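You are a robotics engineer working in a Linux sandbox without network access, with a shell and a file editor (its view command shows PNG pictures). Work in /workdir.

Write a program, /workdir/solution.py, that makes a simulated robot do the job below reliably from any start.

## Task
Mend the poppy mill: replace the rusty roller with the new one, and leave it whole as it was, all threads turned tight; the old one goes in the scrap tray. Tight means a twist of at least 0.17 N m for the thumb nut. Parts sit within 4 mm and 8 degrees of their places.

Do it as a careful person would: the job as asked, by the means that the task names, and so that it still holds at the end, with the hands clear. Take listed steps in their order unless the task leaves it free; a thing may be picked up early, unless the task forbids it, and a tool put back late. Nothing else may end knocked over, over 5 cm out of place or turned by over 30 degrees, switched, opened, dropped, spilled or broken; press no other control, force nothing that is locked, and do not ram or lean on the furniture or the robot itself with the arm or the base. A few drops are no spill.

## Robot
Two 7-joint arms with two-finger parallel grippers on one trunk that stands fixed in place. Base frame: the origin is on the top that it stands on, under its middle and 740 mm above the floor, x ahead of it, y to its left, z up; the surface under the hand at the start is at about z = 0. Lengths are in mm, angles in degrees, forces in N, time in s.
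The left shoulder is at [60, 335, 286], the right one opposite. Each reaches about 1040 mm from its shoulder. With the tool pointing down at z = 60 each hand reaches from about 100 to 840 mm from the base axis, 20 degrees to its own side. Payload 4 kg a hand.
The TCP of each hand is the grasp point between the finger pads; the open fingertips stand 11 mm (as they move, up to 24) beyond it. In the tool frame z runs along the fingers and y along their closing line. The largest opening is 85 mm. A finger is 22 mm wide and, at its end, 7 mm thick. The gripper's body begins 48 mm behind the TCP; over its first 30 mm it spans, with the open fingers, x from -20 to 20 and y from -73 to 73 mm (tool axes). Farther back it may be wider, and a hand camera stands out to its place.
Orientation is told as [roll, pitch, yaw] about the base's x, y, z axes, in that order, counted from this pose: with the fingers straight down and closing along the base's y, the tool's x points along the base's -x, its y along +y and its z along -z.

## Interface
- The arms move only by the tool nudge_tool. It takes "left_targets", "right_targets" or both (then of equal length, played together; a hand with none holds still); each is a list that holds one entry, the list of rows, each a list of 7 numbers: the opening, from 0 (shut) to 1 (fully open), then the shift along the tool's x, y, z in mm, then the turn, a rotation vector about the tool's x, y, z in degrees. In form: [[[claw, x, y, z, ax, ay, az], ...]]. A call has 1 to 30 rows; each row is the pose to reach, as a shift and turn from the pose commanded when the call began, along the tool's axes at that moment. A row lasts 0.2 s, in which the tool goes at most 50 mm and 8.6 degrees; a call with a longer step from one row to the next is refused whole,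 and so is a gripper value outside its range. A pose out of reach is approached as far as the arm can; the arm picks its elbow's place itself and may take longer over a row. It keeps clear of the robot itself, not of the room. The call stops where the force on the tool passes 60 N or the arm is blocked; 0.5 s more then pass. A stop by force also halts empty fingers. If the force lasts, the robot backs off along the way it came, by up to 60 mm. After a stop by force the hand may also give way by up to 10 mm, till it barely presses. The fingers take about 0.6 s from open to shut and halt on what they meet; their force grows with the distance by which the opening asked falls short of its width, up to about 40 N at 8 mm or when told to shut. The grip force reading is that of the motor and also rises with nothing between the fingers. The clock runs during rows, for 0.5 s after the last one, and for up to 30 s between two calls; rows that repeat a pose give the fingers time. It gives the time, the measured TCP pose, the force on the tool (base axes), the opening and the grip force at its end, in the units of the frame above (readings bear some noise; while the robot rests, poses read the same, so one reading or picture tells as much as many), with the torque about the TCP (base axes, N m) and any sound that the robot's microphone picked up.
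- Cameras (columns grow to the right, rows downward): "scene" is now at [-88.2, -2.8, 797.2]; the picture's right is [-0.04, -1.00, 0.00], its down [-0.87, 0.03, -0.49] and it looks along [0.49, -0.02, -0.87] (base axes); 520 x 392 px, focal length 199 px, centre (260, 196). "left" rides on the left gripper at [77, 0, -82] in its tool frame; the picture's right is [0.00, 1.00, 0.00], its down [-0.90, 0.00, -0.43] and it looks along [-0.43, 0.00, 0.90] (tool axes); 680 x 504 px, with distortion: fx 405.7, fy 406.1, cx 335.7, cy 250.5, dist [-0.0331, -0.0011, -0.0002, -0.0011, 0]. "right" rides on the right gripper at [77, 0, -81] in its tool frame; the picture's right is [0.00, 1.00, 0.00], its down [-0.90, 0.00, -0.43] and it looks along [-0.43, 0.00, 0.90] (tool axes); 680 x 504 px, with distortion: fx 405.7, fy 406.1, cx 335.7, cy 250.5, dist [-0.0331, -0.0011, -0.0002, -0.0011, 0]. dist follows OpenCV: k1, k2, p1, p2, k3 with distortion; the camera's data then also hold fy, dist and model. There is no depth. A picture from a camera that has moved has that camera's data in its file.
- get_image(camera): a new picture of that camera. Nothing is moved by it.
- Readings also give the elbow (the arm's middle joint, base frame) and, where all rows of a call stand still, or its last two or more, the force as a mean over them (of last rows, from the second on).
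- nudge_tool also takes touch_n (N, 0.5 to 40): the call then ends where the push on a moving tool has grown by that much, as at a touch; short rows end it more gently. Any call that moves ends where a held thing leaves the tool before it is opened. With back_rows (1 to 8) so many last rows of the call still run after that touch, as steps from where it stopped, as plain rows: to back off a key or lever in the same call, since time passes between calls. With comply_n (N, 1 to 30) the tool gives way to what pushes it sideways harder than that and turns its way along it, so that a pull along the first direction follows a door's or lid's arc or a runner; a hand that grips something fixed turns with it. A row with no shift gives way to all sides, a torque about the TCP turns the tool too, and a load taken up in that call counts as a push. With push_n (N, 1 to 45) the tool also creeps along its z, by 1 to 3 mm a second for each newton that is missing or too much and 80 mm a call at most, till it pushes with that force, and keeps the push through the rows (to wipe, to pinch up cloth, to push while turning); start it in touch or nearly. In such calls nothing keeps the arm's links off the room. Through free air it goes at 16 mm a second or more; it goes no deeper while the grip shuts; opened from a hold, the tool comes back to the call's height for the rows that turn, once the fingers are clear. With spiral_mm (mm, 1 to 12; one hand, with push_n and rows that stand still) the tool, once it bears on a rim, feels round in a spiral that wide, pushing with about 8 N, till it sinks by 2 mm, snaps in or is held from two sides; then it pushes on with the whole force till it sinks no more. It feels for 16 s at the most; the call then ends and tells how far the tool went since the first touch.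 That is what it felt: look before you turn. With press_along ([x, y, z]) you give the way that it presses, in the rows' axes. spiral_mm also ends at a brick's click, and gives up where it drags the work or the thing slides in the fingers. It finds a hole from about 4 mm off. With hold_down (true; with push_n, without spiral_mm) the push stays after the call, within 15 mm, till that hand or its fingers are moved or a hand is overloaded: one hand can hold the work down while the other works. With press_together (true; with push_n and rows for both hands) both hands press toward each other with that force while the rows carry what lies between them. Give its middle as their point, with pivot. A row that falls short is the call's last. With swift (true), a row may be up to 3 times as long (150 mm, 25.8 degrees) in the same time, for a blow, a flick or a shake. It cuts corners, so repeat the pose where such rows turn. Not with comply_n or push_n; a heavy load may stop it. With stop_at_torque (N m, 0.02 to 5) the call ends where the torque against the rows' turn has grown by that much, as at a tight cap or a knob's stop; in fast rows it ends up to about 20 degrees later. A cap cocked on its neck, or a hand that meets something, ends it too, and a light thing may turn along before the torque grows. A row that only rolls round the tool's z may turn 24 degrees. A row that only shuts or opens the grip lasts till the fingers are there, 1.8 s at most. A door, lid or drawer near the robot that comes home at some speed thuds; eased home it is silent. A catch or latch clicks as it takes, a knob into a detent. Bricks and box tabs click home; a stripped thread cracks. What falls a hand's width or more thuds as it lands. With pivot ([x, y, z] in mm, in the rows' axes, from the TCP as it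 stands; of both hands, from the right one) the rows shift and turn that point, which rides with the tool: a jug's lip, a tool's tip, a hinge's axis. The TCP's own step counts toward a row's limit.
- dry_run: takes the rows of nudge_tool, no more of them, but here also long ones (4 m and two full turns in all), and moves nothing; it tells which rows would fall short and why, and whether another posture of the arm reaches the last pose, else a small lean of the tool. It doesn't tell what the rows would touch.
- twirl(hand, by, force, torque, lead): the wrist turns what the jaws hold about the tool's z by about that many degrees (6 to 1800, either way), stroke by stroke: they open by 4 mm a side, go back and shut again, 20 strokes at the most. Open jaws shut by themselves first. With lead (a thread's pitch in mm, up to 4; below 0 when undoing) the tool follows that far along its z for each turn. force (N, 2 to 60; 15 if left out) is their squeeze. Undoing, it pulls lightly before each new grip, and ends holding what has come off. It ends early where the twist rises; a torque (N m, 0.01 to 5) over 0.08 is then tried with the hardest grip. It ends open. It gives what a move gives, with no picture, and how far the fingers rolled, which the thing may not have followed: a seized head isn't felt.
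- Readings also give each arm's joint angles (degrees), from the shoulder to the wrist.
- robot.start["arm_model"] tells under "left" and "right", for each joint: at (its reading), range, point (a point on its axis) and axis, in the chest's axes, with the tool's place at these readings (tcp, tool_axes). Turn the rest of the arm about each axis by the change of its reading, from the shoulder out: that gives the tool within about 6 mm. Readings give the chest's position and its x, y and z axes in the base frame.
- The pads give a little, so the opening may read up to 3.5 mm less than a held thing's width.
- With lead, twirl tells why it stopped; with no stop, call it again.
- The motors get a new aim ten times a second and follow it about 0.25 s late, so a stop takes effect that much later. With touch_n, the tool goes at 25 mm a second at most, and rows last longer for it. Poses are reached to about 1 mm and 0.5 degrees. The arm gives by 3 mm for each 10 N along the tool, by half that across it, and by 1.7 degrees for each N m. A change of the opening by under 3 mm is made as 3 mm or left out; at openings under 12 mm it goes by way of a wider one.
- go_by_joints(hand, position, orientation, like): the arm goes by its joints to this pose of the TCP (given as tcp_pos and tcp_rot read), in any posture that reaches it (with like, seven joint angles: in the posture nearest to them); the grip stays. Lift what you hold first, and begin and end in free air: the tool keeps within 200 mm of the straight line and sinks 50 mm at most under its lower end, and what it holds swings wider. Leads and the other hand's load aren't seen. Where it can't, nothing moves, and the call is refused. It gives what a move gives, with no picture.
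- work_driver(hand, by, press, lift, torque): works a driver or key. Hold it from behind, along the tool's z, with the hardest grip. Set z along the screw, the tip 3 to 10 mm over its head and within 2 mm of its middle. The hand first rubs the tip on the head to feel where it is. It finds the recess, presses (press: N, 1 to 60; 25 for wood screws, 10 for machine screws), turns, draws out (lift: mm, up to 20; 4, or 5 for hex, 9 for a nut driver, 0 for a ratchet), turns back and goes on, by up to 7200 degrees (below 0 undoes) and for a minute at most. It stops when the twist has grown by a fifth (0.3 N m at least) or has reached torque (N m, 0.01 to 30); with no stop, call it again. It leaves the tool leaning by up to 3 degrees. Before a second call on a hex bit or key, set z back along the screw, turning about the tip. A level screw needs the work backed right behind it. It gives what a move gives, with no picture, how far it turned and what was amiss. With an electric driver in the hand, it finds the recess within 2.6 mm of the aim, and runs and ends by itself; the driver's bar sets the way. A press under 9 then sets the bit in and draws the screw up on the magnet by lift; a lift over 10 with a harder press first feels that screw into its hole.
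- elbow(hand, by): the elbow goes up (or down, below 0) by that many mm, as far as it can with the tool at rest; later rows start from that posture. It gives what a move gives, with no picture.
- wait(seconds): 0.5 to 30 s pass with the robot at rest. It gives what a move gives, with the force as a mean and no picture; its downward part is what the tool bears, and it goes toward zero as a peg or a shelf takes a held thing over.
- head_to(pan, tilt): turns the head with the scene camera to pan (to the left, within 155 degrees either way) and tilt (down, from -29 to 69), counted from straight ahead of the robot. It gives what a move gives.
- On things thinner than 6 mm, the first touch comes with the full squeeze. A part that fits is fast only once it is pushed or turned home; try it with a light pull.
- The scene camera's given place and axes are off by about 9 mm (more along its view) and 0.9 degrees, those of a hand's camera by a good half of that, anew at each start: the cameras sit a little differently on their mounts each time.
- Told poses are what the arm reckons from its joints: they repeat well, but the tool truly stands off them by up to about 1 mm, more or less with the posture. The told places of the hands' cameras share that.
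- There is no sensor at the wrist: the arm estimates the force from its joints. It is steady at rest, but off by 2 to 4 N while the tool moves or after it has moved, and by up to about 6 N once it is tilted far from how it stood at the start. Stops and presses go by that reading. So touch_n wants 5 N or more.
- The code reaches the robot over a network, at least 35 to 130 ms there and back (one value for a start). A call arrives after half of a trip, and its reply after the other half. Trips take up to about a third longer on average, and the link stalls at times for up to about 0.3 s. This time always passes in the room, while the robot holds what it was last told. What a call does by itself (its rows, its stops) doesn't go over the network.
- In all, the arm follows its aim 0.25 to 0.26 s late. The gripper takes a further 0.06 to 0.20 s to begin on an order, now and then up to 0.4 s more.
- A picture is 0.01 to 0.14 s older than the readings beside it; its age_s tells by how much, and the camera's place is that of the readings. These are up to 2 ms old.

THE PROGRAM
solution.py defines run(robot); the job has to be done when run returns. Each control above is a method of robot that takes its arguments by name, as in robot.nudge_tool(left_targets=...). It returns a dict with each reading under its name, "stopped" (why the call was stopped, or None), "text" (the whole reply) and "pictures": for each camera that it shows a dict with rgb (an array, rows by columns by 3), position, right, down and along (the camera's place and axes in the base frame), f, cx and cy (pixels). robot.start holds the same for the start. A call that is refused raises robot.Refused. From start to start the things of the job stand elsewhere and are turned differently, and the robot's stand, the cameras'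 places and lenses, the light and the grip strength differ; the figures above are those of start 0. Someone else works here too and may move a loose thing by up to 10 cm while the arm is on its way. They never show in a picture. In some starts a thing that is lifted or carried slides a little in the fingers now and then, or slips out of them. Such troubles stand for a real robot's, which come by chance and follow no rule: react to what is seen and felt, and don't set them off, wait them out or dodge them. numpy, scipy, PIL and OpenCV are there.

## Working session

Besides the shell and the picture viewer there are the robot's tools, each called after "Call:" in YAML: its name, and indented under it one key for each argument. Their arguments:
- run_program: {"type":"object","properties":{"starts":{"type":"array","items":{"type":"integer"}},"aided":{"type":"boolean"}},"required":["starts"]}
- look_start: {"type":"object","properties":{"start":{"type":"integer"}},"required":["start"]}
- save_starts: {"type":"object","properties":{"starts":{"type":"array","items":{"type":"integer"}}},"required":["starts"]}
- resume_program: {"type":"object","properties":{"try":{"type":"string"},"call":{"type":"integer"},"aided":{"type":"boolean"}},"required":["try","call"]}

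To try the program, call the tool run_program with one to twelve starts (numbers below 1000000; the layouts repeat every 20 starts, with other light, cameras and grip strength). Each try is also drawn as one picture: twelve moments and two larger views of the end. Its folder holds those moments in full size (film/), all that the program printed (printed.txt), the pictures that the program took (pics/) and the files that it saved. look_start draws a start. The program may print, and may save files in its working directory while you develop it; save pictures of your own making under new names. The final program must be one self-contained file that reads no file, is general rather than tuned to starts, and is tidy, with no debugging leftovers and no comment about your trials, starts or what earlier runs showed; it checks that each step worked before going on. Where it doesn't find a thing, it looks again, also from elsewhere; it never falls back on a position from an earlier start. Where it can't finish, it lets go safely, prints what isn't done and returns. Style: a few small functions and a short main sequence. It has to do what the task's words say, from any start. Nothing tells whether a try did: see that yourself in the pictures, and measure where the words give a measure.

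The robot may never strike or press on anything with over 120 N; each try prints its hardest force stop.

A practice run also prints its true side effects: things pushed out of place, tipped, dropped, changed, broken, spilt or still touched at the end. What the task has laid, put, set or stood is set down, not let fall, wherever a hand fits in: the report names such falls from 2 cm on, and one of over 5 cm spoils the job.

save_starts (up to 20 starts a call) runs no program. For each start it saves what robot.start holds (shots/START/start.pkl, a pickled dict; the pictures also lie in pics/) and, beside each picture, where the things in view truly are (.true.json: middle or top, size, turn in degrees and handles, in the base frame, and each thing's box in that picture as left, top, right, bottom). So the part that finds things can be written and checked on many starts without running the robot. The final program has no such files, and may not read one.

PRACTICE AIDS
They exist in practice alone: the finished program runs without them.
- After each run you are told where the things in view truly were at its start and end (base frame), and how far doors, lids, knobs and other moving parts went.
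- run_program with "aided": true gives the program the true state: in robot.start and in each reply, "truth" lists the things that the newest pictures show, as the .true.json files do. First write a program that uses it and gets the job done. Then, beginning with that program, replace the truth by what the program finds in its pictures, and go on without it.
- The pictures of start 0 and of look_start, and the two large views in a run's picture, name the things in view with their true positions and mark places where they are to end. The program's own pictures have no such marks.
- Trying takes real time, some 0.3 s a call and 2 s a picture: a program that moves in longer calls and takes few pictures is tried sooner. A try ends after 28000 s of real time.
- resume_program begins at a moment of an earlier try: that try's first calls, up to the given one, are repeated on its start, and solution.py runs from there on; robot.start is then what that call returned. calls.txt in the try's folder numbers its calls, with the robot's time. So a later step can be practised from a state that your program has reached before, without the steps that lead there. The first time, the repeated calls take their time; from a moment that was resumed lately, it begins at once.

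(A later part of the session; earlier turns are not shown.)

```bash
cd /workdir; ls; ls src dev runs | head -100; wc -l src/*
```

```text
cal.txt
dev
lg.sh
mk.sh
mont.py
mounts.pkl
pics
pk.py
runs
shots
solution.py
src
start0
t_cal.py
t_dim.py
t_show.py
tab.py
vis.py
dev:
base.py
e1.py
e2.py
e3.py
e4.py
e5.py
e6.py

runs:
002_start1
003_start0
004_start0
005_start0
006_start0
007_start1
007_start14
007_start18
007_start2
008_start0
008_start15
008_start2
008_start7
009_start103
009_start104
009_start105
009_start106
009_start108
009_start109
009_start110
009_start111
009_start112
009_start113
009_start116
009_start117

src:
a_head.py
b_shape.py
c_models.py
d_vision.py
   57 src/a_head.py
   83 src/b_shape.py
   24 src/c_models.py
  183 src/d_vision.py
  347 total
```

```bash
cd /workdir; cat src/a_head.py src/b_shape.py src/c_models.py src/d_vision.py
```

```text
"""Mend the poppy mill: take it apart, swap the rusty roller for the new one, and build it up again.

Things are found by fitting solid models to the edges in the hand cameras' pictures.
A pose is a 4 x 4 matrix in the base frame (mm). A hand's z points back along its fingers and
its y along their closing line; a part's z points up and its x along its length.
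"""
import itertools

import cv2
import numpy as np
from numpy.linalg import inv, norm
from scipy.optimize import least_squares
from scipy.spatial import ConvexHull, cKDTree
from scipy.spatial.transform import Rotation


class Trouble(Exception):
    """A step did not work."""


# ---------------------------------------------------------------- poses

def frame(x=0.0, y=0.0, z=0.0, yaw=0.0, pitch=0.0, roll=0.0):
    pose = np.eye(4)
    pose[:3, :3] = Rotation.from_euler("xyz", [roll, pitch, yaw], degrees=True).as_matrix()
    pose[:3, 3] = x, y, z
    return pose


def apply(pose, points):
    return np.asarray(points) @ pose[:3, :3].T + pose[:3, 3]


def yaw_of(pose):
    return np.degrees(np.arctan2(pose[1, 0] - pose[0, 1], pose[0, 0] + pose[1, 1]))


def tilt_of(pose):
    return np.degrees(np.arccos(np.clip(pose[2, 2], -1, 1)))


def wrap(angle, period=360):
    return (angle + period / 2) % period - period / 2


def at_height(pose, z):
    return frame(z=z - pose[2, 3]) @ pose


def gap(a, b):
    return norm(a[:3, 3] - b[:3, 3])


def turn_between(a, b):
    return Rotation.from_matrix(a[:3, :3].T @ b[:3, :3]).as_rotvec(degrees=True)


# ---------------------------------------------------------------- models

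def box(length, width, low, high, x=0.0, y=0.0):
    return np.array([(x + i * length / 2, y + j * width / 2, z)
                     for z in (low, high) for i, j in ((1, 1), (-1, 1), (-1, -1), (1, -1))])


def oblong(length, width, z):
    return box(length, width, z, z)[:4]


def circle(radius, z, x=0.0):
    angles = np.linspace(0, 2 * np.pi, 28 if radius > 8 else 14, endpoint=False)
    return np.c_[x + radius * np.cos(angles), radius * np.sin(angles), np.full(len(angles), z)]


def drum(radius, low, high, x=0.0):
    return np.vstack([circle(radius, low, x), circle(radius, high, x)])


def lying_drum(radius, start, end):
    return drum(radius, start, end)[:, ::-1]


def edge_samples(a, b, face, other_face):
    """Rows of point, direction and the normals of the two faces that meet in the edge a-b."""
    count = int(np.clip(norm(b - a) / 2.5, 1, 40))
    return [(a + (b - a) * (k + 0.5) / count, (b - a) / norm(b - a), face, other_face) for k in range(count)]


class Shape:
    """Convex solids, with the outlines of holes in their tops and spots of a known colour."""

    def __init__(self, solids, holes=(), colour=None, spots=(), period=180):
        self.solids, self.holes, self.colour, self.period = solids, holes, colour, period
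        self.spots = np.reshape(spots, (-1, 3))
        self.planes, rows = [], []
        for hull in map(ConvexHull, solids):
            self.planes.append(np.unique(hull.equations.round(5), axis=0))
            faces = hull.equations[:, :3]
            for i, neighbours in enumerate(hull.neighbors):
                for j in neighbours[(neighbours > i) & (faces[neighbours] @ faces[i] < 0.999)]:
                    ends = hull.points[np.intersect1d(hull.simplices[i], hull.simplices[j])]
                    rows += edge_samples(*ends, faces[i], faces[j])
        for hole in holes:
            for a, b in zip(hole, np.roll(hole, 1, axis=0)):
                rows += edge_samples(a, b, (0, 0, 1), (0, 0, 0))
        self.points, self.directions, self.face, self.other_face = np.array(rows, float).transpose(1, 0, 2)
        self.radius = norm(self.points[:, :2], axis=1).max()

    def hides(self, pose, points, eye):
        points, eye = apply(inv(pose), points), apply(inv(pose), eye)
        hidden = np.zeros(len(points), bool)
        for planes in self.planes:
            slope = (eye - points) @ planes[:, :3].T + 1e-9
            cut = -(points @ planes[:, :3].T + planes[:, 3] + 0.2) / slope
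            hidden |= np.where(slope < 0, cut, 0).max(axis=1) < np.where(slope > 0, cut, 1).min(axis=1)
        return hidden

    def outline(self, pose, eye, screens=()):
        """The edge points, with their directions, that show from the eye past the screening shapes."""
        sight = apply(inv(pose), eye) - self.points
        one, other = (sight * self.face).sum(axis=1) > 0, (sight * self.other_face).sum(axis=1) > 0
        sharp = (self.face * self.other_face).sum(axis=1) < 0.85
        shown = np.flatnonzero(np.where(sharp, one | other, one ^ other))
        for shape, place in [(self, pose), *screens]:
            shown = shown[~shape.hides(place, apply(pose, self.points[shown]), eye)]
        return self.points[shown], self.directions[shown]


def joined(*pieces, **traits):
    return Shape([apply(pose, solid) for shape, pose in pieces for solid in shape.solids],
                 [apply(pose, hole) for shape, pose in pieces for hole in shape.holes], **traits)


def fingers(opening):
    half = opening / 2
    tip = 32 - np.sqrt(57.2 ** 2 - (half - 5) ** 2)
    pad = box(24, 9, tip - 1, tip + 40, y=half + 4)
    link = np.vstack([box(24, 8, tip + 12, tip + 13, y=half + 7), box(36, 44, tip + 45, 60, y=half + 20)])
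    return Shape([solid * (1, side, 1) for solid in (pad, link) for side in (1, -1)])


BOARD_TOP = 14
STUD_X, SLOT_Y = 41, 17.5
SIDES = (1, -1)

STAND = Shape([box(140, 110, 0, 12)]
              + [box(12, width, 12, 81, side * STUD_X, y) for side in SIDES
                 for width, y in ((13, -29.5), (24, 0), (13, 29.5))]
              + [drum(3, 81, 103, side * STUD_X) for side in SIDES],
              colour="blue", spots=oblong(128, 98, 12))
BRIDGE = Shape([box(100, 56, 16, 24)],
               [oblong(40, 32, 24)] + [circle(4, 24, side * STUD_X) for side in SIDES])
NUT = Shape([drum(12.2, 6, 17)], [circle(3.2, 17)], period=0)
HOPPER = Shape([box(104, 58, 77, 87), np.vstack([oblong(46, 38, 33), oblong(103, 57, 77)]), box(46, 38, 9, 33)],
               [oblong(96, 50, 87)], "blue", np.vstack([oblong(100, 20, 87), oblong(60, 54, 87)]))
ROLLER_SOLIDS = [lying_drum(17, -20, 20), lying_drum(5, -49, 49), lying_drum(10, 49, 59), lying_drum(10, -59, -49)]
ROLLER_SPOTS = [(x, 0, 0) for x in (-54, -35, -12, -4, 4, 12, 35, 54)]
NEW_ROLLER = Shape(ROLLER_SOLIDS, colour="grey", spots=ROLLER_SPOTS)
OLD_ROLLER = Shape(ROLLER_SOLIDS, colour="rust", spots=ROLLER_SPOTS)
TRAY = Shape([box(160, 90, 20, 22)], colour="grey", spots=np.vstack([oblong(130, 60, 15), oblong(50, 60, 15)]))
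BRIDGE_SEAT, HOPPER_SEAT = frame(z=68), frame(z=83)
MILL = joined((STAND, frame()), (BRIDGE, BRIDGE_SEAT), (HOPPER, HOPPER_SEAT),
              colour="blue", spots=apply(HOPPER_SEAT, HOPPER.spots))


# ---------------------------------------------------------------- seeing

BINS = 8


class Shot:
    """A picture with its edges and colours. mount corrects the camera's told pose."""

    def __init__(self, picture, mount, screens=()):
        self.picture, self.screens = picture, list(screens)
        self.told = np.eye(4)
        self.told[:3] = np.transpose([picture[key] for key in ("right", "down", "along", "position")])
        self.camera = self.told @ mount
        self.eye = self.camera[:3, 3]
        rgb = cv2.GaussianBlur(np.float32(picture["rgb"]) / 255, (0, 0), 0.9)
        self.size = np.array(rgb.shape[1::-1])
        self.find_edges(rgb)
        red, green, blue = cv2.GaussianBlur(rgb, (0, 0), 1.2).transpose(2, 0, 1) + 0.02
        masks = {"blue": blue > 1.45 * red, "grey": (blue > 0.66 * red) & (blue < 1.5 * red),
                 "rust": green < 0.58 * red}
        self.colour_distance = {name: distance_to(mask) for name, mask in masks.items()}

    def find_edges(self, rgb):
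        lab = cv2.cvtColor(rgb ** 0.75, cv2.COLOR_RGB2Lab)
        self.gradient = [cv2.Sobel(lab, cv2.CV_32F, *axis) for axis in ((1, 0), (0, 1))]
        gx, gy = self.gradient
        angle = 0.5 * np.arctan2(2 * (gx * gy).sum(axis=2), (gx * gx - gy * gy).sum(axis=2))
        strength = np.sqrt((gx * gx + gy * gy).sum(axis=2))
        self.grain = np.median(strength) + 1
        scaled = np.minimum(100 * strength / self.grain, 20000)
        steps = np.int16(scaled * np.cos(angle)), np.int16(scaled * np.sin(angle))
        ways = [abs(wrap(angle * BINS / np.pi - way, BINS)) < 1 for way in range(BINS)]
        levels = [cv2.Canny(*steps, low, 1.5 * low, L2gradient=True) > 0 for low in (180, 450)]
        self.edge_distance = np.array([[distance_to(edges & way) for way in ways] for edges in levels])

    def project(self, points, camera=None):
        local = apply(inv(self.camera if camera is None else camera), points)
        depth = np.maximum(local[..., 2], 1)
        x, y = np.clip(local[..., 0] / depth, -2, 2), np.clip(local[..., 1] / depth, -2, 2)
        lens, r2 = self.picture, np.minimum(x * x + y * y, 4)
        k1, k2, p1, p2, k3 = lens.get("dist", (0,) * 5)
        radial = 1 + r2 * (k1 + r2 * (k2 + r2 * k3)) + 2 * (p1 * y + p2 * x)
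        return np.stack([lens["cx"] + lens["f"] * (x * radial + p2 * r2),
                         lens["cy"] + lens.get("fy", lens["f"]) * (y * radial + p1 * r2)], axis=-1)

    def inside(self, pixels):
        return ((pixels > 2) & (pixels < self.size - 3)).all(axis=-1)

    def cells(self, pixels):
        cells = np.clip(pixels + 0.5, 0, self.size - 1).astype(int)
        return cells[..., 1], cells[..., 0]

    def pixels_and_normals(self, points, directions):
        pixels = self.project(points)
        along = self.project(points + directions) - pixels
        return pixels, along[..., ::-1] * (1, -1) / (norm(along, axis=-1, keepdims=True) + 1e-9)

    def edge_score(self, points, directions, slack):
        """How near, from 0 to 1, each set of model points lies to edges that run their way."""
        pixels, normals = self.pixels_and_normals(points, directions)
        way = np.rint(np.arctan2(normals[..., 1], normals[..., 0]) * BINS / np.pi).astype(int) % BINS
        rows, columns = self.cells(pixels)
        near = np.maximum(0, 1 - (self.edge_distance[:, way, rows, columns] / slack) ** 2).mean(axis=0)
        return np.where(self.inside(pixels), near, 0.25).mean(axis=-1)

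    def colour_score(self, colour, points, slack):
        pixels = self.project(points)
        return ((self.colour_distance[colour][self.cells(pixels)] <= slack) & self.inside(pixels)).mean(axis=-1)

    def nearest_edges(self, pixels, normals, reach):
        """For each pixel, the offset along its normal to the likeliest edge, and a weight for that edge."""
        offsets = np.arange(-2 * reach - 1, 2 * reach + 2) / 2
        line = np.float32(pixels[:, None] + offsets[:, None] * normals[:, None])
        gx, gy = (cv2.remap(g, line, None, cv2.INTER_LINEAR) / self.grain for g in self.gradient)
        nx, ny = normals.T[:, :, None, None]
        across, along = norm(gx * nx + gy * ny, axis=2), norm(gx * ny - gy * nx, axis=2)
        before, here, after = across[:, :-2], across[:, 1:-1], across[:, 2:]
        peak = (here >= before) & (here > after) & (here > 1.3 * along[:, 1:-1])
        weight = peak * np.clip((here - 1.2) / 2, 0, 1)
        offset = offsets[1:-1] + (after - before) / (4 * np.maximum(2 * here - before - after, 1e-6)) * peak
        best = np.arange(len(line)), (weight * here ** 0.3 * np.exp(-2 * (offset / reach) ** 2)).argmax(axis=1)
        return offset[best], weight[best]


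def distance_to(mask):
    return cv2.distanceTransform(np.uint8(~mask), cv2.DIST_L2, 3)


class Fit:
    """A shape's pose drawn onto the edges of a shot, and the share of its outline that found one.

    freedom tells how far x, y, z, yaw, pitch and roll may be expected to differ from the guess.
    """

    def __init__(self, shot, shape, guess, freedom):
        self.shot, self.pose, self.support = shot, guess, 0.0
        change, freedom = np.zeros(6), np.array(freedom, float)
        for reach in (5, 4, 3, 2):
            points, directions = shape.outline(self.pose, shot.eye, shot.screens)
            pixels, normals = shot.pixels_and_normals(apply(self.pose, points), directions @ self.pose[:3, :3].T)
            seen = shot.inside(pixels)
            if seen.sum() < max(15, 0.4 * len(seen)):
                return
            self.points, self.normals = points[seen], normals[seen]
            offsets, self.weights = shot.nearest_edges(pixels[seen], self.normals, reach)
            self.edges = pixels[seen] + offsets[:, None] * self.normals
            change = least_squares(lambda c: np.r_[self.misfit(guess @ frame(*c * freedom)), c], change).x
            self.pose = guess @ frame(*change * freedom)
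        self.support = np.mean(self.weights * (abs(self.offsets(self.pose)) < 1.5))
        if shape.colour:
            self.support *= min(1, 0.4 + shot.colour_score(shape.colour, apply(self.pose, shape.spots), 2))

    def offsets(self, pose, camera=None):
        return ((self.shot.project(apply(pose, self.points), camera) - self.edges) * self.normals).sum(axis=1)

    def misfit(self, pose, camera=None):
        offsets = self.offsets(pose, camera)
        return self.weights * offsets / (1 + offsets ** 2) ** 0.3


def grid(reach, step):
    """Shifts that fill a box of these half sizes."""
    axes = [np.arange(-(r // step), r // step + 1) * step for r in reach]
    return np.stack(np.meshgrid(*axes), axis=-1).reshape(-1, len(reach))


def best_shifts(shot, shape, pose, shifts, step, keep):
    """The few shifts of the pose that match the shot best, as pairs of score and pose."""
    slack = 1.5 + step * shot.picture["f"] / norm(shot.eye - apply(pose, shape.points.mean(axis=0)))
    if shape.colour and len(shifts) > 1000:
        shifts = shifts[shot.colour_score(shape.colour, apply(pose, shape.spots) + shifts[:, None], slack / 2) > 0.6]
    points, directions = shape.outline(pose, shot.eye, shot.screens if np.ptp(np.r_[0, shifts.ravel()]) < 50 else ())
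    if len(points) < 15 or not len(shifts):
        return []
    points, directions = apply(pose, points), directions @ pose[:3, :3].T
    for count, left in ((20, 400), (60, 60), (240, keep)):
        if len(shifts) > left or left == keep:
            some = np.linspace(0, len(points) - 1, min(count, len(points))).astype(int)
            scores = shot.edge_score(points[some] + shifts[:, None], directions[some], slack)
            order = np.argsort(-scores)[:left]
            shifts, scores = shifts[order], scores[order]
    return [(score, frame(*shift) @ pose) for score, shift in zip(scores, shifts)]


def search(shot, shape, guess, reach, turn, freedom=(5, 5, 0, 3, 0, 0), axis="yaw"):
    """The best fit within reach (x, y, z) of the guess and within a turn about one of its axes."""
    def ranked(pose, shifts, step, turn, keep):
        angles = grid([turn], np.degrees(1.4 * step / shape.radius))[:, 0]
        found = [hit for angle in angles
                 for hit in best_shifts(shot, shape, pose @ frame(**{axis: angle}), shifts, step, keep)]
        return [pose for _, pose in sorted(found, key=lambda hit: -hit[0])]

    step = float(np.clip(max(reach) / 6, 1.5, max(2, shape.radius / 13)))
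    turn = min(turn, shape.period / 2) if axis == "yaw" else turn
    seeds = []
    for pose in ranked(guess, grid(reach, step), step, turn, 20):
        if len(seeds) < (6 if max(reach) > 30 else 2) and all(gap(pose, seed) > 3 * step for seed in seeds):
            seeds.append(pose)
    fits = [Fit(shot, shape, guess, freedom)]
    for pose in seeds:
        fine = step
        while fine > 1.5:
            fine /= 2
            near = grid(np.minimum(reach, 3 * fine), fine)
            pose = (ranked(pose, near, fine, min(turn, np.degrees(3 * fine / shape.radius)), 1) or [pose])[0]
        fits.append(Fit(shot, shape, pose, freedom))
    return max(fits, key=lambda fit: fit.support)


def solve_mount(fits):
    """The camera's error on its mount, and the pose on the board, that suit these fits of one thing."""
    def pose(values):
        return frame(*values[6:8], BOARD_TOP, values[8])

    def misfit(values):
        mount = frame(*values[:6])
        return np.concatenate([values[:6] / (3, 3, 5, 0.4, 0.4, 0.4)]
                              + [fit.misfit(pose(values), fit.shot.told @ mount) for fit in fits])

    values = least_squares(misfit, np.r_[np.zeros(6), fits[0].pose[:2, 3], yaw_of(fits[0].pose)]).x
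    return frame(*values[:6]), pose(values)
```

```bash
cd /workdir; cat vis.py t_cal.py t_show.py t_dim.py; cat mk.sh lg.sh pk.py
```

```text
import os; os.environ['OMP_NUM_THREADS']='1'; os.environ['OPENBLAS_NUM_THREADS']='1'
import glob,pickle,time
for f in sorted(glob.glob('/workdir/src/[a-d]_*.py')): exec(open(f).read())
from pk import sheet,gam,load
np.set_printoptions(precision=2,suppress=True,linewidth=170)
DOWN=np.diag([-1.,1,-1])
def pics(run,tag): return [dict(pickle.load(open(f,'rb')),file=f) for f in sorted(glob.glob(f'/workdir/runs/{run}/v*_{tag}.pkl'))]
def hand(p):
    H=np.eye(4); H[:3,:3]=p['R']@DOWN; H[:3,3]=p['p']; return H
def shot(p,mount=np.eye(4),scr=()): return Shot(p,mount,[(fingers(p['opening']),hand(p)),*scr])
def tru(p,name,dz): return [frame(*(np.array(t['centre'])-[0,0,dz]),t['yaw']) for t in p['truth'] if t['name']==name and 'centre' in t]
def six(T): return np.r_[T[:3,3],Rotation.from_matrix(T[:3,:3]).as_euler('xyz',degrees=True)[::-1]]
def draw(s,items,crop=True,k=2,g=.6):
    im=cv2.resize(gam(s.picture['rgb'],g),None,fx=k,fy=k,interpolation=cv2.INTER_CUBIC); al=[]
    for shape,pose in items:
        pts,_=shape.outline(pose,s.eye,s.screens); px=(s.project(apply(pose,pts))+.5)*k-.5; al.append(px)
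        for x,y in px: cv2.circle(im,(int(x*16),int(y*16)),12,(0,255,0),-1,cv2.LINE_AA,4)
    if crop:
        al=np.vstack(al); a=np.maximum(al.min(0)-25,0).astype(int); b=(al.max(0)+25).astype(int); im=im[a[1]:b[1],a[0]:b[0]]
    return np.ascontiguousarray(im)
def fitsheet(ims,cols,w,h):
    sheet([cv2.resize(i,None,fx=min(w/i.shape[1],h/i.shape[0]),fy=min(w/i.shape[1],h/i.shape[0]),interpolation=cv2.INTER_AREA) for i in ims],cols)
from vis import *
import sys
M={}
for run in [os.path.basename(d) for pat in sys.argv[1:] for d in sorted(glob.glob('runs/'+pat))]:
    for h in ('left','right'):
        P=[p for p in pics(run,'cal') if p['hand']==h]
        if not P: continue
        t0=time.time(); T=at_height(tru(P[0],'poppy mill stand',52)[0],14)
        fits=[search(shot(p),MILL,T,(18,18,18),3,(5,5,5,2,1,1)) for p in P]
        m,pose=solve_mount(fits)
        f2=[Fit(shot(p,m),MILL,pose,(1,1,1,.3,.2,.2)) for p in P]; m,pose=solve_mount(f2)
        M[run,h]=m
        print(run[-8:],h[0],np.array([f.support for f in fits]),'m',six(m),'err',six(inv(T)@pose)[[0,1,3]],'spread %.2f'%max(gap(f.pose,pose) for f in f2),'%.1fs'%(time.time()-t0))
old=pickle.load(open('mounts.pkl','rb')) if os.path.exists('mounts.pkl') else {}
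pickle.dump({**old,**M},open('mounts.pkl','wb'))
from vis import *
M=pickle.load(open('mounts.pkl','rb')); run='008_start0'; ims=[]
for n,shape,name,dz in ((2,MILL,'poppy mill stand',52),(31,STAND,'poppy mill stand',52),(50,BRIDGE,'bearing bridge',12),(54,NUT,'thumb nut',9),(46,HOPPER,'poppy hopper',44),(34,OLD_ROLLER,'rusty roller',0)):
    p=load(run,n); s=shot(p,M[run,'right']); T=tru(p,name,dz)[0]; f=search(s,shape,T,(4,4,2),2,(2,2,1,1,.3,.3)); print(name,f.support,six(inv(T)@f.pose)); ims.append(draw(s,[(shape,f.pose)],k=3))
fitsheet(ims,3,640,560)
from vis import *
M=pickle.load(open('mounts.pkl','rb'))
def dims(shape,name,dz,sets,free=(3,3,.7,1,.3,.3),groups=None):
    F=[]
    for run,tags in sets:
        for tag in tags:
            for p in pics(run,tag):
                if (run,p['hand']) not in M: continue
                for T in tru(p,name,dz):
                    s=shot(p,M[run,p['hand']]); f=search(s,shape,T,(3,3,0),1,free)
                    if f.support>.35: s.edge_distance=s.gradient=s.colour_distance=None; f.T=T; F.append(f)
    parts=list(shape.solids)+list(shape.holes)
    own=cKDTree(np.vstack([Shape([q]).points if i<len(shape.solids) else np.array([r[0] for a,b in zip(q,np.roll(q,1,0)) for r in edge_samples(a,b,0,0)]) for i,q in enumerate(parts)]))
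    lab=np.concatenate([[i]*(len(Shape([q]).points) if i<len(shape.solids) else sum(len(edge_samples(a,b,0,0)) for a,b in zip(q,np.roll(q,1,0)))) for i,q in enumerate(parts)])
    lo=np.array([q.min(0) for q in parts]); hi=np.array([q.max(0) for q in parts]); n=len(parts)
    for f in F: f.k=lab[own.query(f.points)[1]]; f.w=(f.points-lo[f.k])/np.maximum(hi-lo,1e-6)[f.k]; f.p0=f.points
    def res(x):
        d=x[:6*n].reshape(n,2,3); out=[x[:6*n]*.5]
        for j,f in enumerate(F):
            f.points=f.p0+d[f.k,0]*(1-f.w)+d[f.k,1]*f.w; c=x[6*n+4*j:6*n+4*j+4]
            P=f.pose@frame(*c); e=six(inv(f.T)@P)
            out+= [f.misfit(P),e[:3]*1.5,c[3:]]
        return np.concatenate(out)
    x=least_squares(res,np.zeros(6*n+4*len(F)),max_nfev=8).x; d=x[:6*n].reshape(n,2,3)
    print(name,len(F),'support',np.percentile([f.support for f in F],[0,50,100]))
    for i in range(n): a,b=lo[i]+d[i,0],hi[i]+d[i,1]; print('  ',i,'lo',a,'hi',b,'size',(b-a)[:2])
R=['008_start0','008_start15','008_start7']
dims(STAND,'poppy mill stand',51.7,[(r,['open']) for r in R])
dims(BRIDGE,'bearing bridge',12,[(r,['bridgepnear','bridgepat','bridgenear','bridgepfar']) for r in R])
dims(HOPPER,'poppy hopper',43.7,[(r,['hopper','hopperheld','hopperpark']) for r in ('007_start1','007_start2','007_start14')])
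dims(NEW_ROLLER,'roller',0,[(r,['roller','rollerheld']) for r in ('007_start1','007_start2')])
dims(NUT,'thumb nut',8.7,[(r,['nutpnear','nutpat','nutpark']) for r in R[:2]])
dims(TRAY,'scrap tray',11,[(f'009_start{k}',['tray','held']) for k in (104,105,106)])
#!/bin/bash
cat /workdir/dev/base.py /workdir/dev/$1.py > /workdir/solution.py
#!/bin/bash
sed -E 's/ +/ /g; s/\[ /[/g; s/ \]/]/g; s/stopped in row ([0-9]+) \([a-z]+ hand\): the force on the tool changed[^'"'"']*/touch@\1/; s/ rt [0-9]+//; s/.stops so far: [0-9]+, the hardest at [0-9]+ N.,? ?//' "$1"
import sys,pickle,glob,numpy as np,cv2
from PIL import Image
def load(run,n): return pickle.load(open(glob.glob(f'/workdir/runs/{run}/v{int(n):03d}_*.pkl')[0],'rb'))
def sheet(ims,cols=3,sc=1,out='/workdir/pics/m.png'):
    ims=[Image.fromarray(i) for i in ims]
    w,h=int(max(i.width for i in ims)*sc),int(max(i.height for i in ims)*sc)
    W=Image.new('RGB',(min(cols,len(ims))*w,-(-len(ims)//cols)*h))
    for i,im in enumerate(ims): W.paste(im.resize((int(im.width*sc),int(im.height*sc)),Image.LANCZOS),((i%cols)*w,(i//cols)*h))
    W.save(out)
def gam(a,g=.6): return (255*(a/255.)**g).astype(np.uint8)
if __name__=='__main__':
    sheet([gam(load(sys.argv[1],n)['rgb'],.7) for n in sys.argv[2:]])
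```

```bash
cd /workdir; cat dev/base.py dev/e5.py
```

```text
import numpy as np, cv2, pickle, time
from scipy.spatial.transform import Rotation as Rot
DOWN = np.diag([-1.0, 1.0, -1.0]); Z=np.array([0,0,1.])
T0=time.time(); LIMIT=1200; LOG=[]
def rot(yaw=0, pitch=0, roll=0):
    return Rot.from_euler('xyz', [roll, pitch, yaw], degrees=True).as_matrix() @ DOWN
class Arm:
    def __init__(s, robot, hand):
        s.robot, s.hand = robot, hand
        s.shoulder=np.array([60,335 if hand=='left' else -335,286.])
        s.note(robot.start if hand+'_opening' in robot.start else robot.wait(seconds=.5)); s.claw = min(1, s.opening/85)
        if s.gf>5: s.claw=0
    def easy(s,p,yaw,period=360):
        mid=180+np.degrees(np.arctan2(p[1]-s.shoulder[1],p[0]-s.shoulder[0]))
        return mid+(yaw-mid+period/2)%period-period/2
    def mid(s,p): return s.easy(p,0,1e-3)
    def note(s, r):
        if time.time()-T0>LIMIT: raise SystemExit('real time budget')
        h = s.hand; s.last = r
        s.p = np.array(r[h+'_tcp_pos'], float)
        a = r[h+'_tcp_rot']; s.R = rot(a[2], a[1], a[0]); s.rpy=a; s.yaw=s.easy(s.p,a[2])
        s.opening = r[h+'_opening']; s.force = np.array(r[h+'_wrist_force']); s.torque=np.array(r[h+'_ft_torque'])
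        s.joints=r[h+'_joint angles']; s.gf=r[h+'_gripper_force']
        return r
    def show(s, tag=''):
        extra=[l[:90] for l in s.last['text'].split('\n') if not l.startswith(('left_','right_','chest','head','time_s','truth')) and 'joints allow' not in l]
        print(tag, s.hand[0], 't',s.last['time_s'],'rt',int(time.time()-T0), s.p, s.rpy, 'o', s.opening, 'g', s.gf, 'F', s.force, 'T', s.torque, 'J', np.round(s.joints).astype(int), extra or '')
    def rows(s, rows, **kw):
        return s.note(s.robot.nudge_tool(**{s.hand+'_targets': [[list(map(float, r)) for r in rows]]}, **kw))
    def move(s, p, yaw=None, claw=None, step=45, pitch=0, **kw):
        p=np.array(p,float); yaw=s.easy(p,s.yaw if yaw is None else yaw)
        if claw is not None: s.claw = claw
        for _ in range(3):
            a=np.array([s.yaw,s.rpy[1],s.rpy[0]]); da=np.array([yaw,pitch,0])-a; d=p-s.p
            n = int(max(1, np.ceil(np.linalg.norm(d)/step), np.ceil(np.linalg.norm(da)/8)))
            r = s.rows([[s.claw, *(s.R.T@d*k/n), *Rot.from_matrix(s.R.T@rot(*(a+da*k/n))).as_rotvec(degrees=True)] for k in [*range(1, min(n, 29)+1), min(n,29)]], **kw)
            if n <= 29 or r['stopped']: break
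        if 'reach' in r['text']: s.show('REACH')
        return r
    def roll(s,by,dz=0,claw=None,pre=(),post=(),rate=23.5,**kw):
        if claw is not None: s.claw=claw
        n=int(np.ceil(abs(by)/rate))
        return s.rows([*pre,*[[s.claw,0,0,dz*k/n,0,0,by*k/n] for k in range(1,n+1)],*post],**kw)
    def grip(s, claw):
        s.claw = claw
        return s.rows([[claw,0,0,0,0,0,0]])
    def look(s,tag=''):
        r = s.robot.get_image(camera=s.hand); s.img=r
        pic=dict(r['pictures'][s.hand]); pic.update(tag=tag,hand=s.hand,p=s.p,R=s.R,truth=r.get('truth'),opening=s.opening)
        LOG.append(pic); pickle.dump(pic,open(f'v{len(LOG):03d}_{tag}.pkl','wb'))
        return pic
def truth(r, name):
    return [x for x in r['truth'] if x['name']==name and 'centre' in x]
def tr(R,n): print('   TRUE',n,[(t['centre'],t['yaw'],t['tilt'],t['foot_top_z']) for t in truth(R.img,n)])
def flat(t): return np.array([*t['centre'][:2],0.]), t['yaw']
def axes(th): 
    u=np.array([np.cos(np.radians(th)),np.sin(np.radians(th)),0]); return u,np.array([-u[1],u[0],0])
_f=open('log.txt','w'); _p=print
def print(*a): _p(*a,file=_f,flush=True)
LIMIT=1900
def near(R,name,p): return min(truth(R.img,name),key=lambda t:np.linalg.norm(np.array(t['centre'][:2])-p[:2]))
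def down(R,P,yaw,z,tag):
    R.move(P+Z*R.p[2],yaw); R.move(P+Z*(z+6),yaw); R.move(P+Z*(z-5),yaw,touch_n=5,step=1.5); R.show('touch '+tag)
def fetch(R,name,P,yaw,z,claw,tag,turn=True):
    R.move(P+Z*max(R.p[2],190),yaw,claw=1); R.look(tag+'far')
    for dz in (50,0):
        t=near(R,name,P); P,a=flat(t)
        if turn: yaw=yaw+(a-yaw+90)%180-90
        R.move(P+Z*(z+50),yaw,claw=claw)
        if dz: R.look(tag+'near')
    R.move(P+Z*z,yaw); R.look(tag+'at'); R.grip(0); R.show('grip '+tag)
def run(robot):
    L, R = Arm(robot,'left'), Arm(robot,'right')
    c,th=flat(truth(robot.start,'poppy mill stand')[0]); tray,ty=flat(truth(robot.start,'scrap tray')[0]); ro,ry=flat(truth(robot.start,'roller')[0])
    u,v=axes(th); variant=int(c[0])%2; print('variant',variant)
    L.move([380,420,330],60)
    R.note(L.last)
    R.move(c+Z*290,th+60); R.look('cal'); R.move(c+Z*290,th-90); R.look('cal')
    R.move(c+Z*230,th); R.look('cal'); R.move(c+Z*180,th); R.grip(0); R.look('hopperheld'); R.move(c+Z*220,th,step=15)
    PH=tray+[100,-75,0]; PB=tray+[100,45,0]; PN=[tray+[40,-110,0],tray+[-5,-110,0]]
    down(R,PH,-90,97,'hopper'); R.grip(1); R.move(PH+Z*200)
    for sg,P in zip((1,-1),PN):
        n=c+u*41*sg; y0=R.mid(n)-120
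        R.move(n+Z*200,y0+120,claw=0.42); R.look('nuts'); R.move(n+Z*165,y0); R.look('nuts'); R.move(n+Z*133.5,y0); R.move(n+Z*133.5,y0); R.show(); R.look('nutat')
        for k in range(13):
            R.grip(0); 
            if k==0: R.show('nutgrip')
            R.roll(-258,-.72,post=[[0,0,0,-3.72,0,0,-258]]*2); R.show('undo')
            if k%3==0 or k>7: R.look('nutheld'); tr(R,'thumb nut')
            if k>6 and R.force[2]>-3.5: break
            R.roll(258,3,claw=.4,pre=[[0,0,0,3,0,0,0],[.4,0,0,3,0,0,0]]) if False else R.rows([[0,0,0,3,0,0,0],[.4,0,0,3,0,0,0]]+[[.4,0,0,3,0,0,258*j/11] for j in range(1,12)])
        R.move(R.p+Z*25,step=8,touch_n=12); R.show('off'); R.look('nutheld')
        down(R,P,-90,41.5,'nut'); R.grip(.5); R.move(P+Z*100); R.look('nutpark'); tr(R,'thumb nut'); R.move(P+Z*180)
    fetch(R,'bearing bridge',c,th,114,.85,'bridge'); R.look('bridgeheld')
    R.move(c+Z*144,th,step=4); R.show('lift'); R.look('bridgeheld'); R.move(c+Z*170,th)
    down(R,PB,-90,46,'bridge'); R.grip(.85); R.move(PB+Z*120); R.look('bridgepark'); tr(R,'bearing bridge'); R.move(PB+Z*200,claw=1)
    R.move(c+Z*200,th); R.look('open')
    s=c-v*17.5
    R.move(s+Z*200,th-90); R.look('open'); R.move(s+Z*150,th-90,claw=.58); R.look('open')
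    R.move(s+Z*107,th-90,touch_n=8,step=5); R.show('at rusty'); R.look('rustyat'); R.grip(0); R.show('grip'); R.move(s+Z*135,step=5); R.show('lift'); R.move(s+Z*180); R.look('rustyheld'); tr(R,'rusty roller')
    down(R,tray,ty-90,66,'tray'); R.grip(.65); R.move(tray+Z*200); R.look('tray'); tr(R,'rusty roller'); R.move([380,-400,250],-90)
    L.note(R.last)
    L.move(s+Z*220,th+270); L.look('empty'); L.move(s+Z*160); L.look('empty')
    L.move(ro+Z*200,L.easy(ro,ry+90,180)); L.look('roller')
    for z in (120,90,90):
        ro,ry=flat(truth(L.img,'roller')[0]); ry=L.easy(ro,ry+90,180)
        L.move(ro+Z*z,ry,claw=.65); L.look('roller'); tr(L,'roller')
    L.move(ro+Z*62,ry); L.grip(0); L.show('grip'); L.move(ro+Z*180); L.look('rollerheld')
    L.move(s+Z*180,th+270); L.look('rollerheld'); e=flat(truth(L.img,'roller')[0])[0]-s; print('err',e); s=s-e*(np.linalg.norm(e)>1.5)
    L.move(s+Z*140,th+270); L.look('rollerheld'); L.move(s+Z*102,th+270,touch_n=6,step=3); L.show('seated'); L.look('rollerheld'); tr(L,'roller'); L.grip(.58); L.move(s+Z*200); L.look('newin'); tr(L,'roller')
    L.move([380,420,300],120); R.note(L.last)
    fetch(R,'bearing bridge',PB,-90,46,.85,'bridgep'); R.move(R.p+Z*125); R.move(c+Z*170,th); R.look('bridgeheld'); R.move(c+Z*140,th); R.look('bridgeheld'); tr(R,'bearing bridge')
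    R.move(c+Z*110,th,touch_n=6,step=2); R.show('bridge down'); R.look('bridgeheld'); tr(R,'bearing bridge')
    if R.p[2]>117: R.rows([[0]*7]*3,push_n=8,spiral_mm=4); R.show('spiral'); R.look('bridgeheld'); tr(R,'bearing bridge')
    R.grip(.85); R.move(c+Z*190); R.look('bridgeon'); tr(R,'bearing bridge')
    for sg,P in zip((1,-1),PN):
        n=c+u*41*sg; y0=R.mid(n)+130
        fetch(R,'thumb nut',P,-90,41.5,.5,'nutp',False); R.move(R.p+Z*130); R.move(n+Z*170,y0); R.look('nutheld'); R.move(n+Z*150,y0); R.look('nutheld'); tr(R,'thumb nut')
        R.move(n+Z*134,y0,touch_n=5,step=1.5); R.show('nut down'); R.look('nutheld'); tr(R,'thumb nut')
        if R.p[2]>143: R.rows([[0]*7]*3,push_n=8,spiral_mm=4); R.show('spiral'); R.look('nutheld'); tr(R,'thumb nut')
        for k in range(11 if variant else 7):
            g=0 if k<2 else 21.5/85
            R.grip(g); R.show('grip')
            R.roll(258,.72+(k==1),post=[[g,0,0,.72+(k==1),0,0,258]],**(dict(stop_at_torque=.3) if k>1 else {})); R.show('do up'); R.look('nutheld'); tr(R,'thumb nut')
            stop=R.last['stopped']; back=y0-R.yaw
            R.roll(-back,0,claw=.4,pre=[[.4,0,0,0,0,0,0]])
            if stop: break
        for k in range(2):
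            R.note(robot.twirl(hand='right',by=900,force=20,torque=0.3 if sg>0 else .5,lead=1.0)); R.show('twirl'); R.look('nutat'); tr(R,'thumb nut')
            if 'stopped' in R.last['text']: break
        R.claw=.45; R.move(R.p+Z*50)
    fetch(R,'poppy hopper',PH,-90,97,1,'hopperp'); R.move(R.p+Z*130); R.move(c+Z*225,th); R.move(c+Z*200,th); R.look('hopperheld'); R.move(c+Z*176,th,touch_n=5,step=2); R.show('hopper down')
    if R.p[2]>184: R.rows([[0]*7]*3,push_n=8,spiral_mm=4); R.show('spiral')
    R.grip(1); R.move(c+Z*290); R.look('end'); tr(R,'poppy hopper')
```

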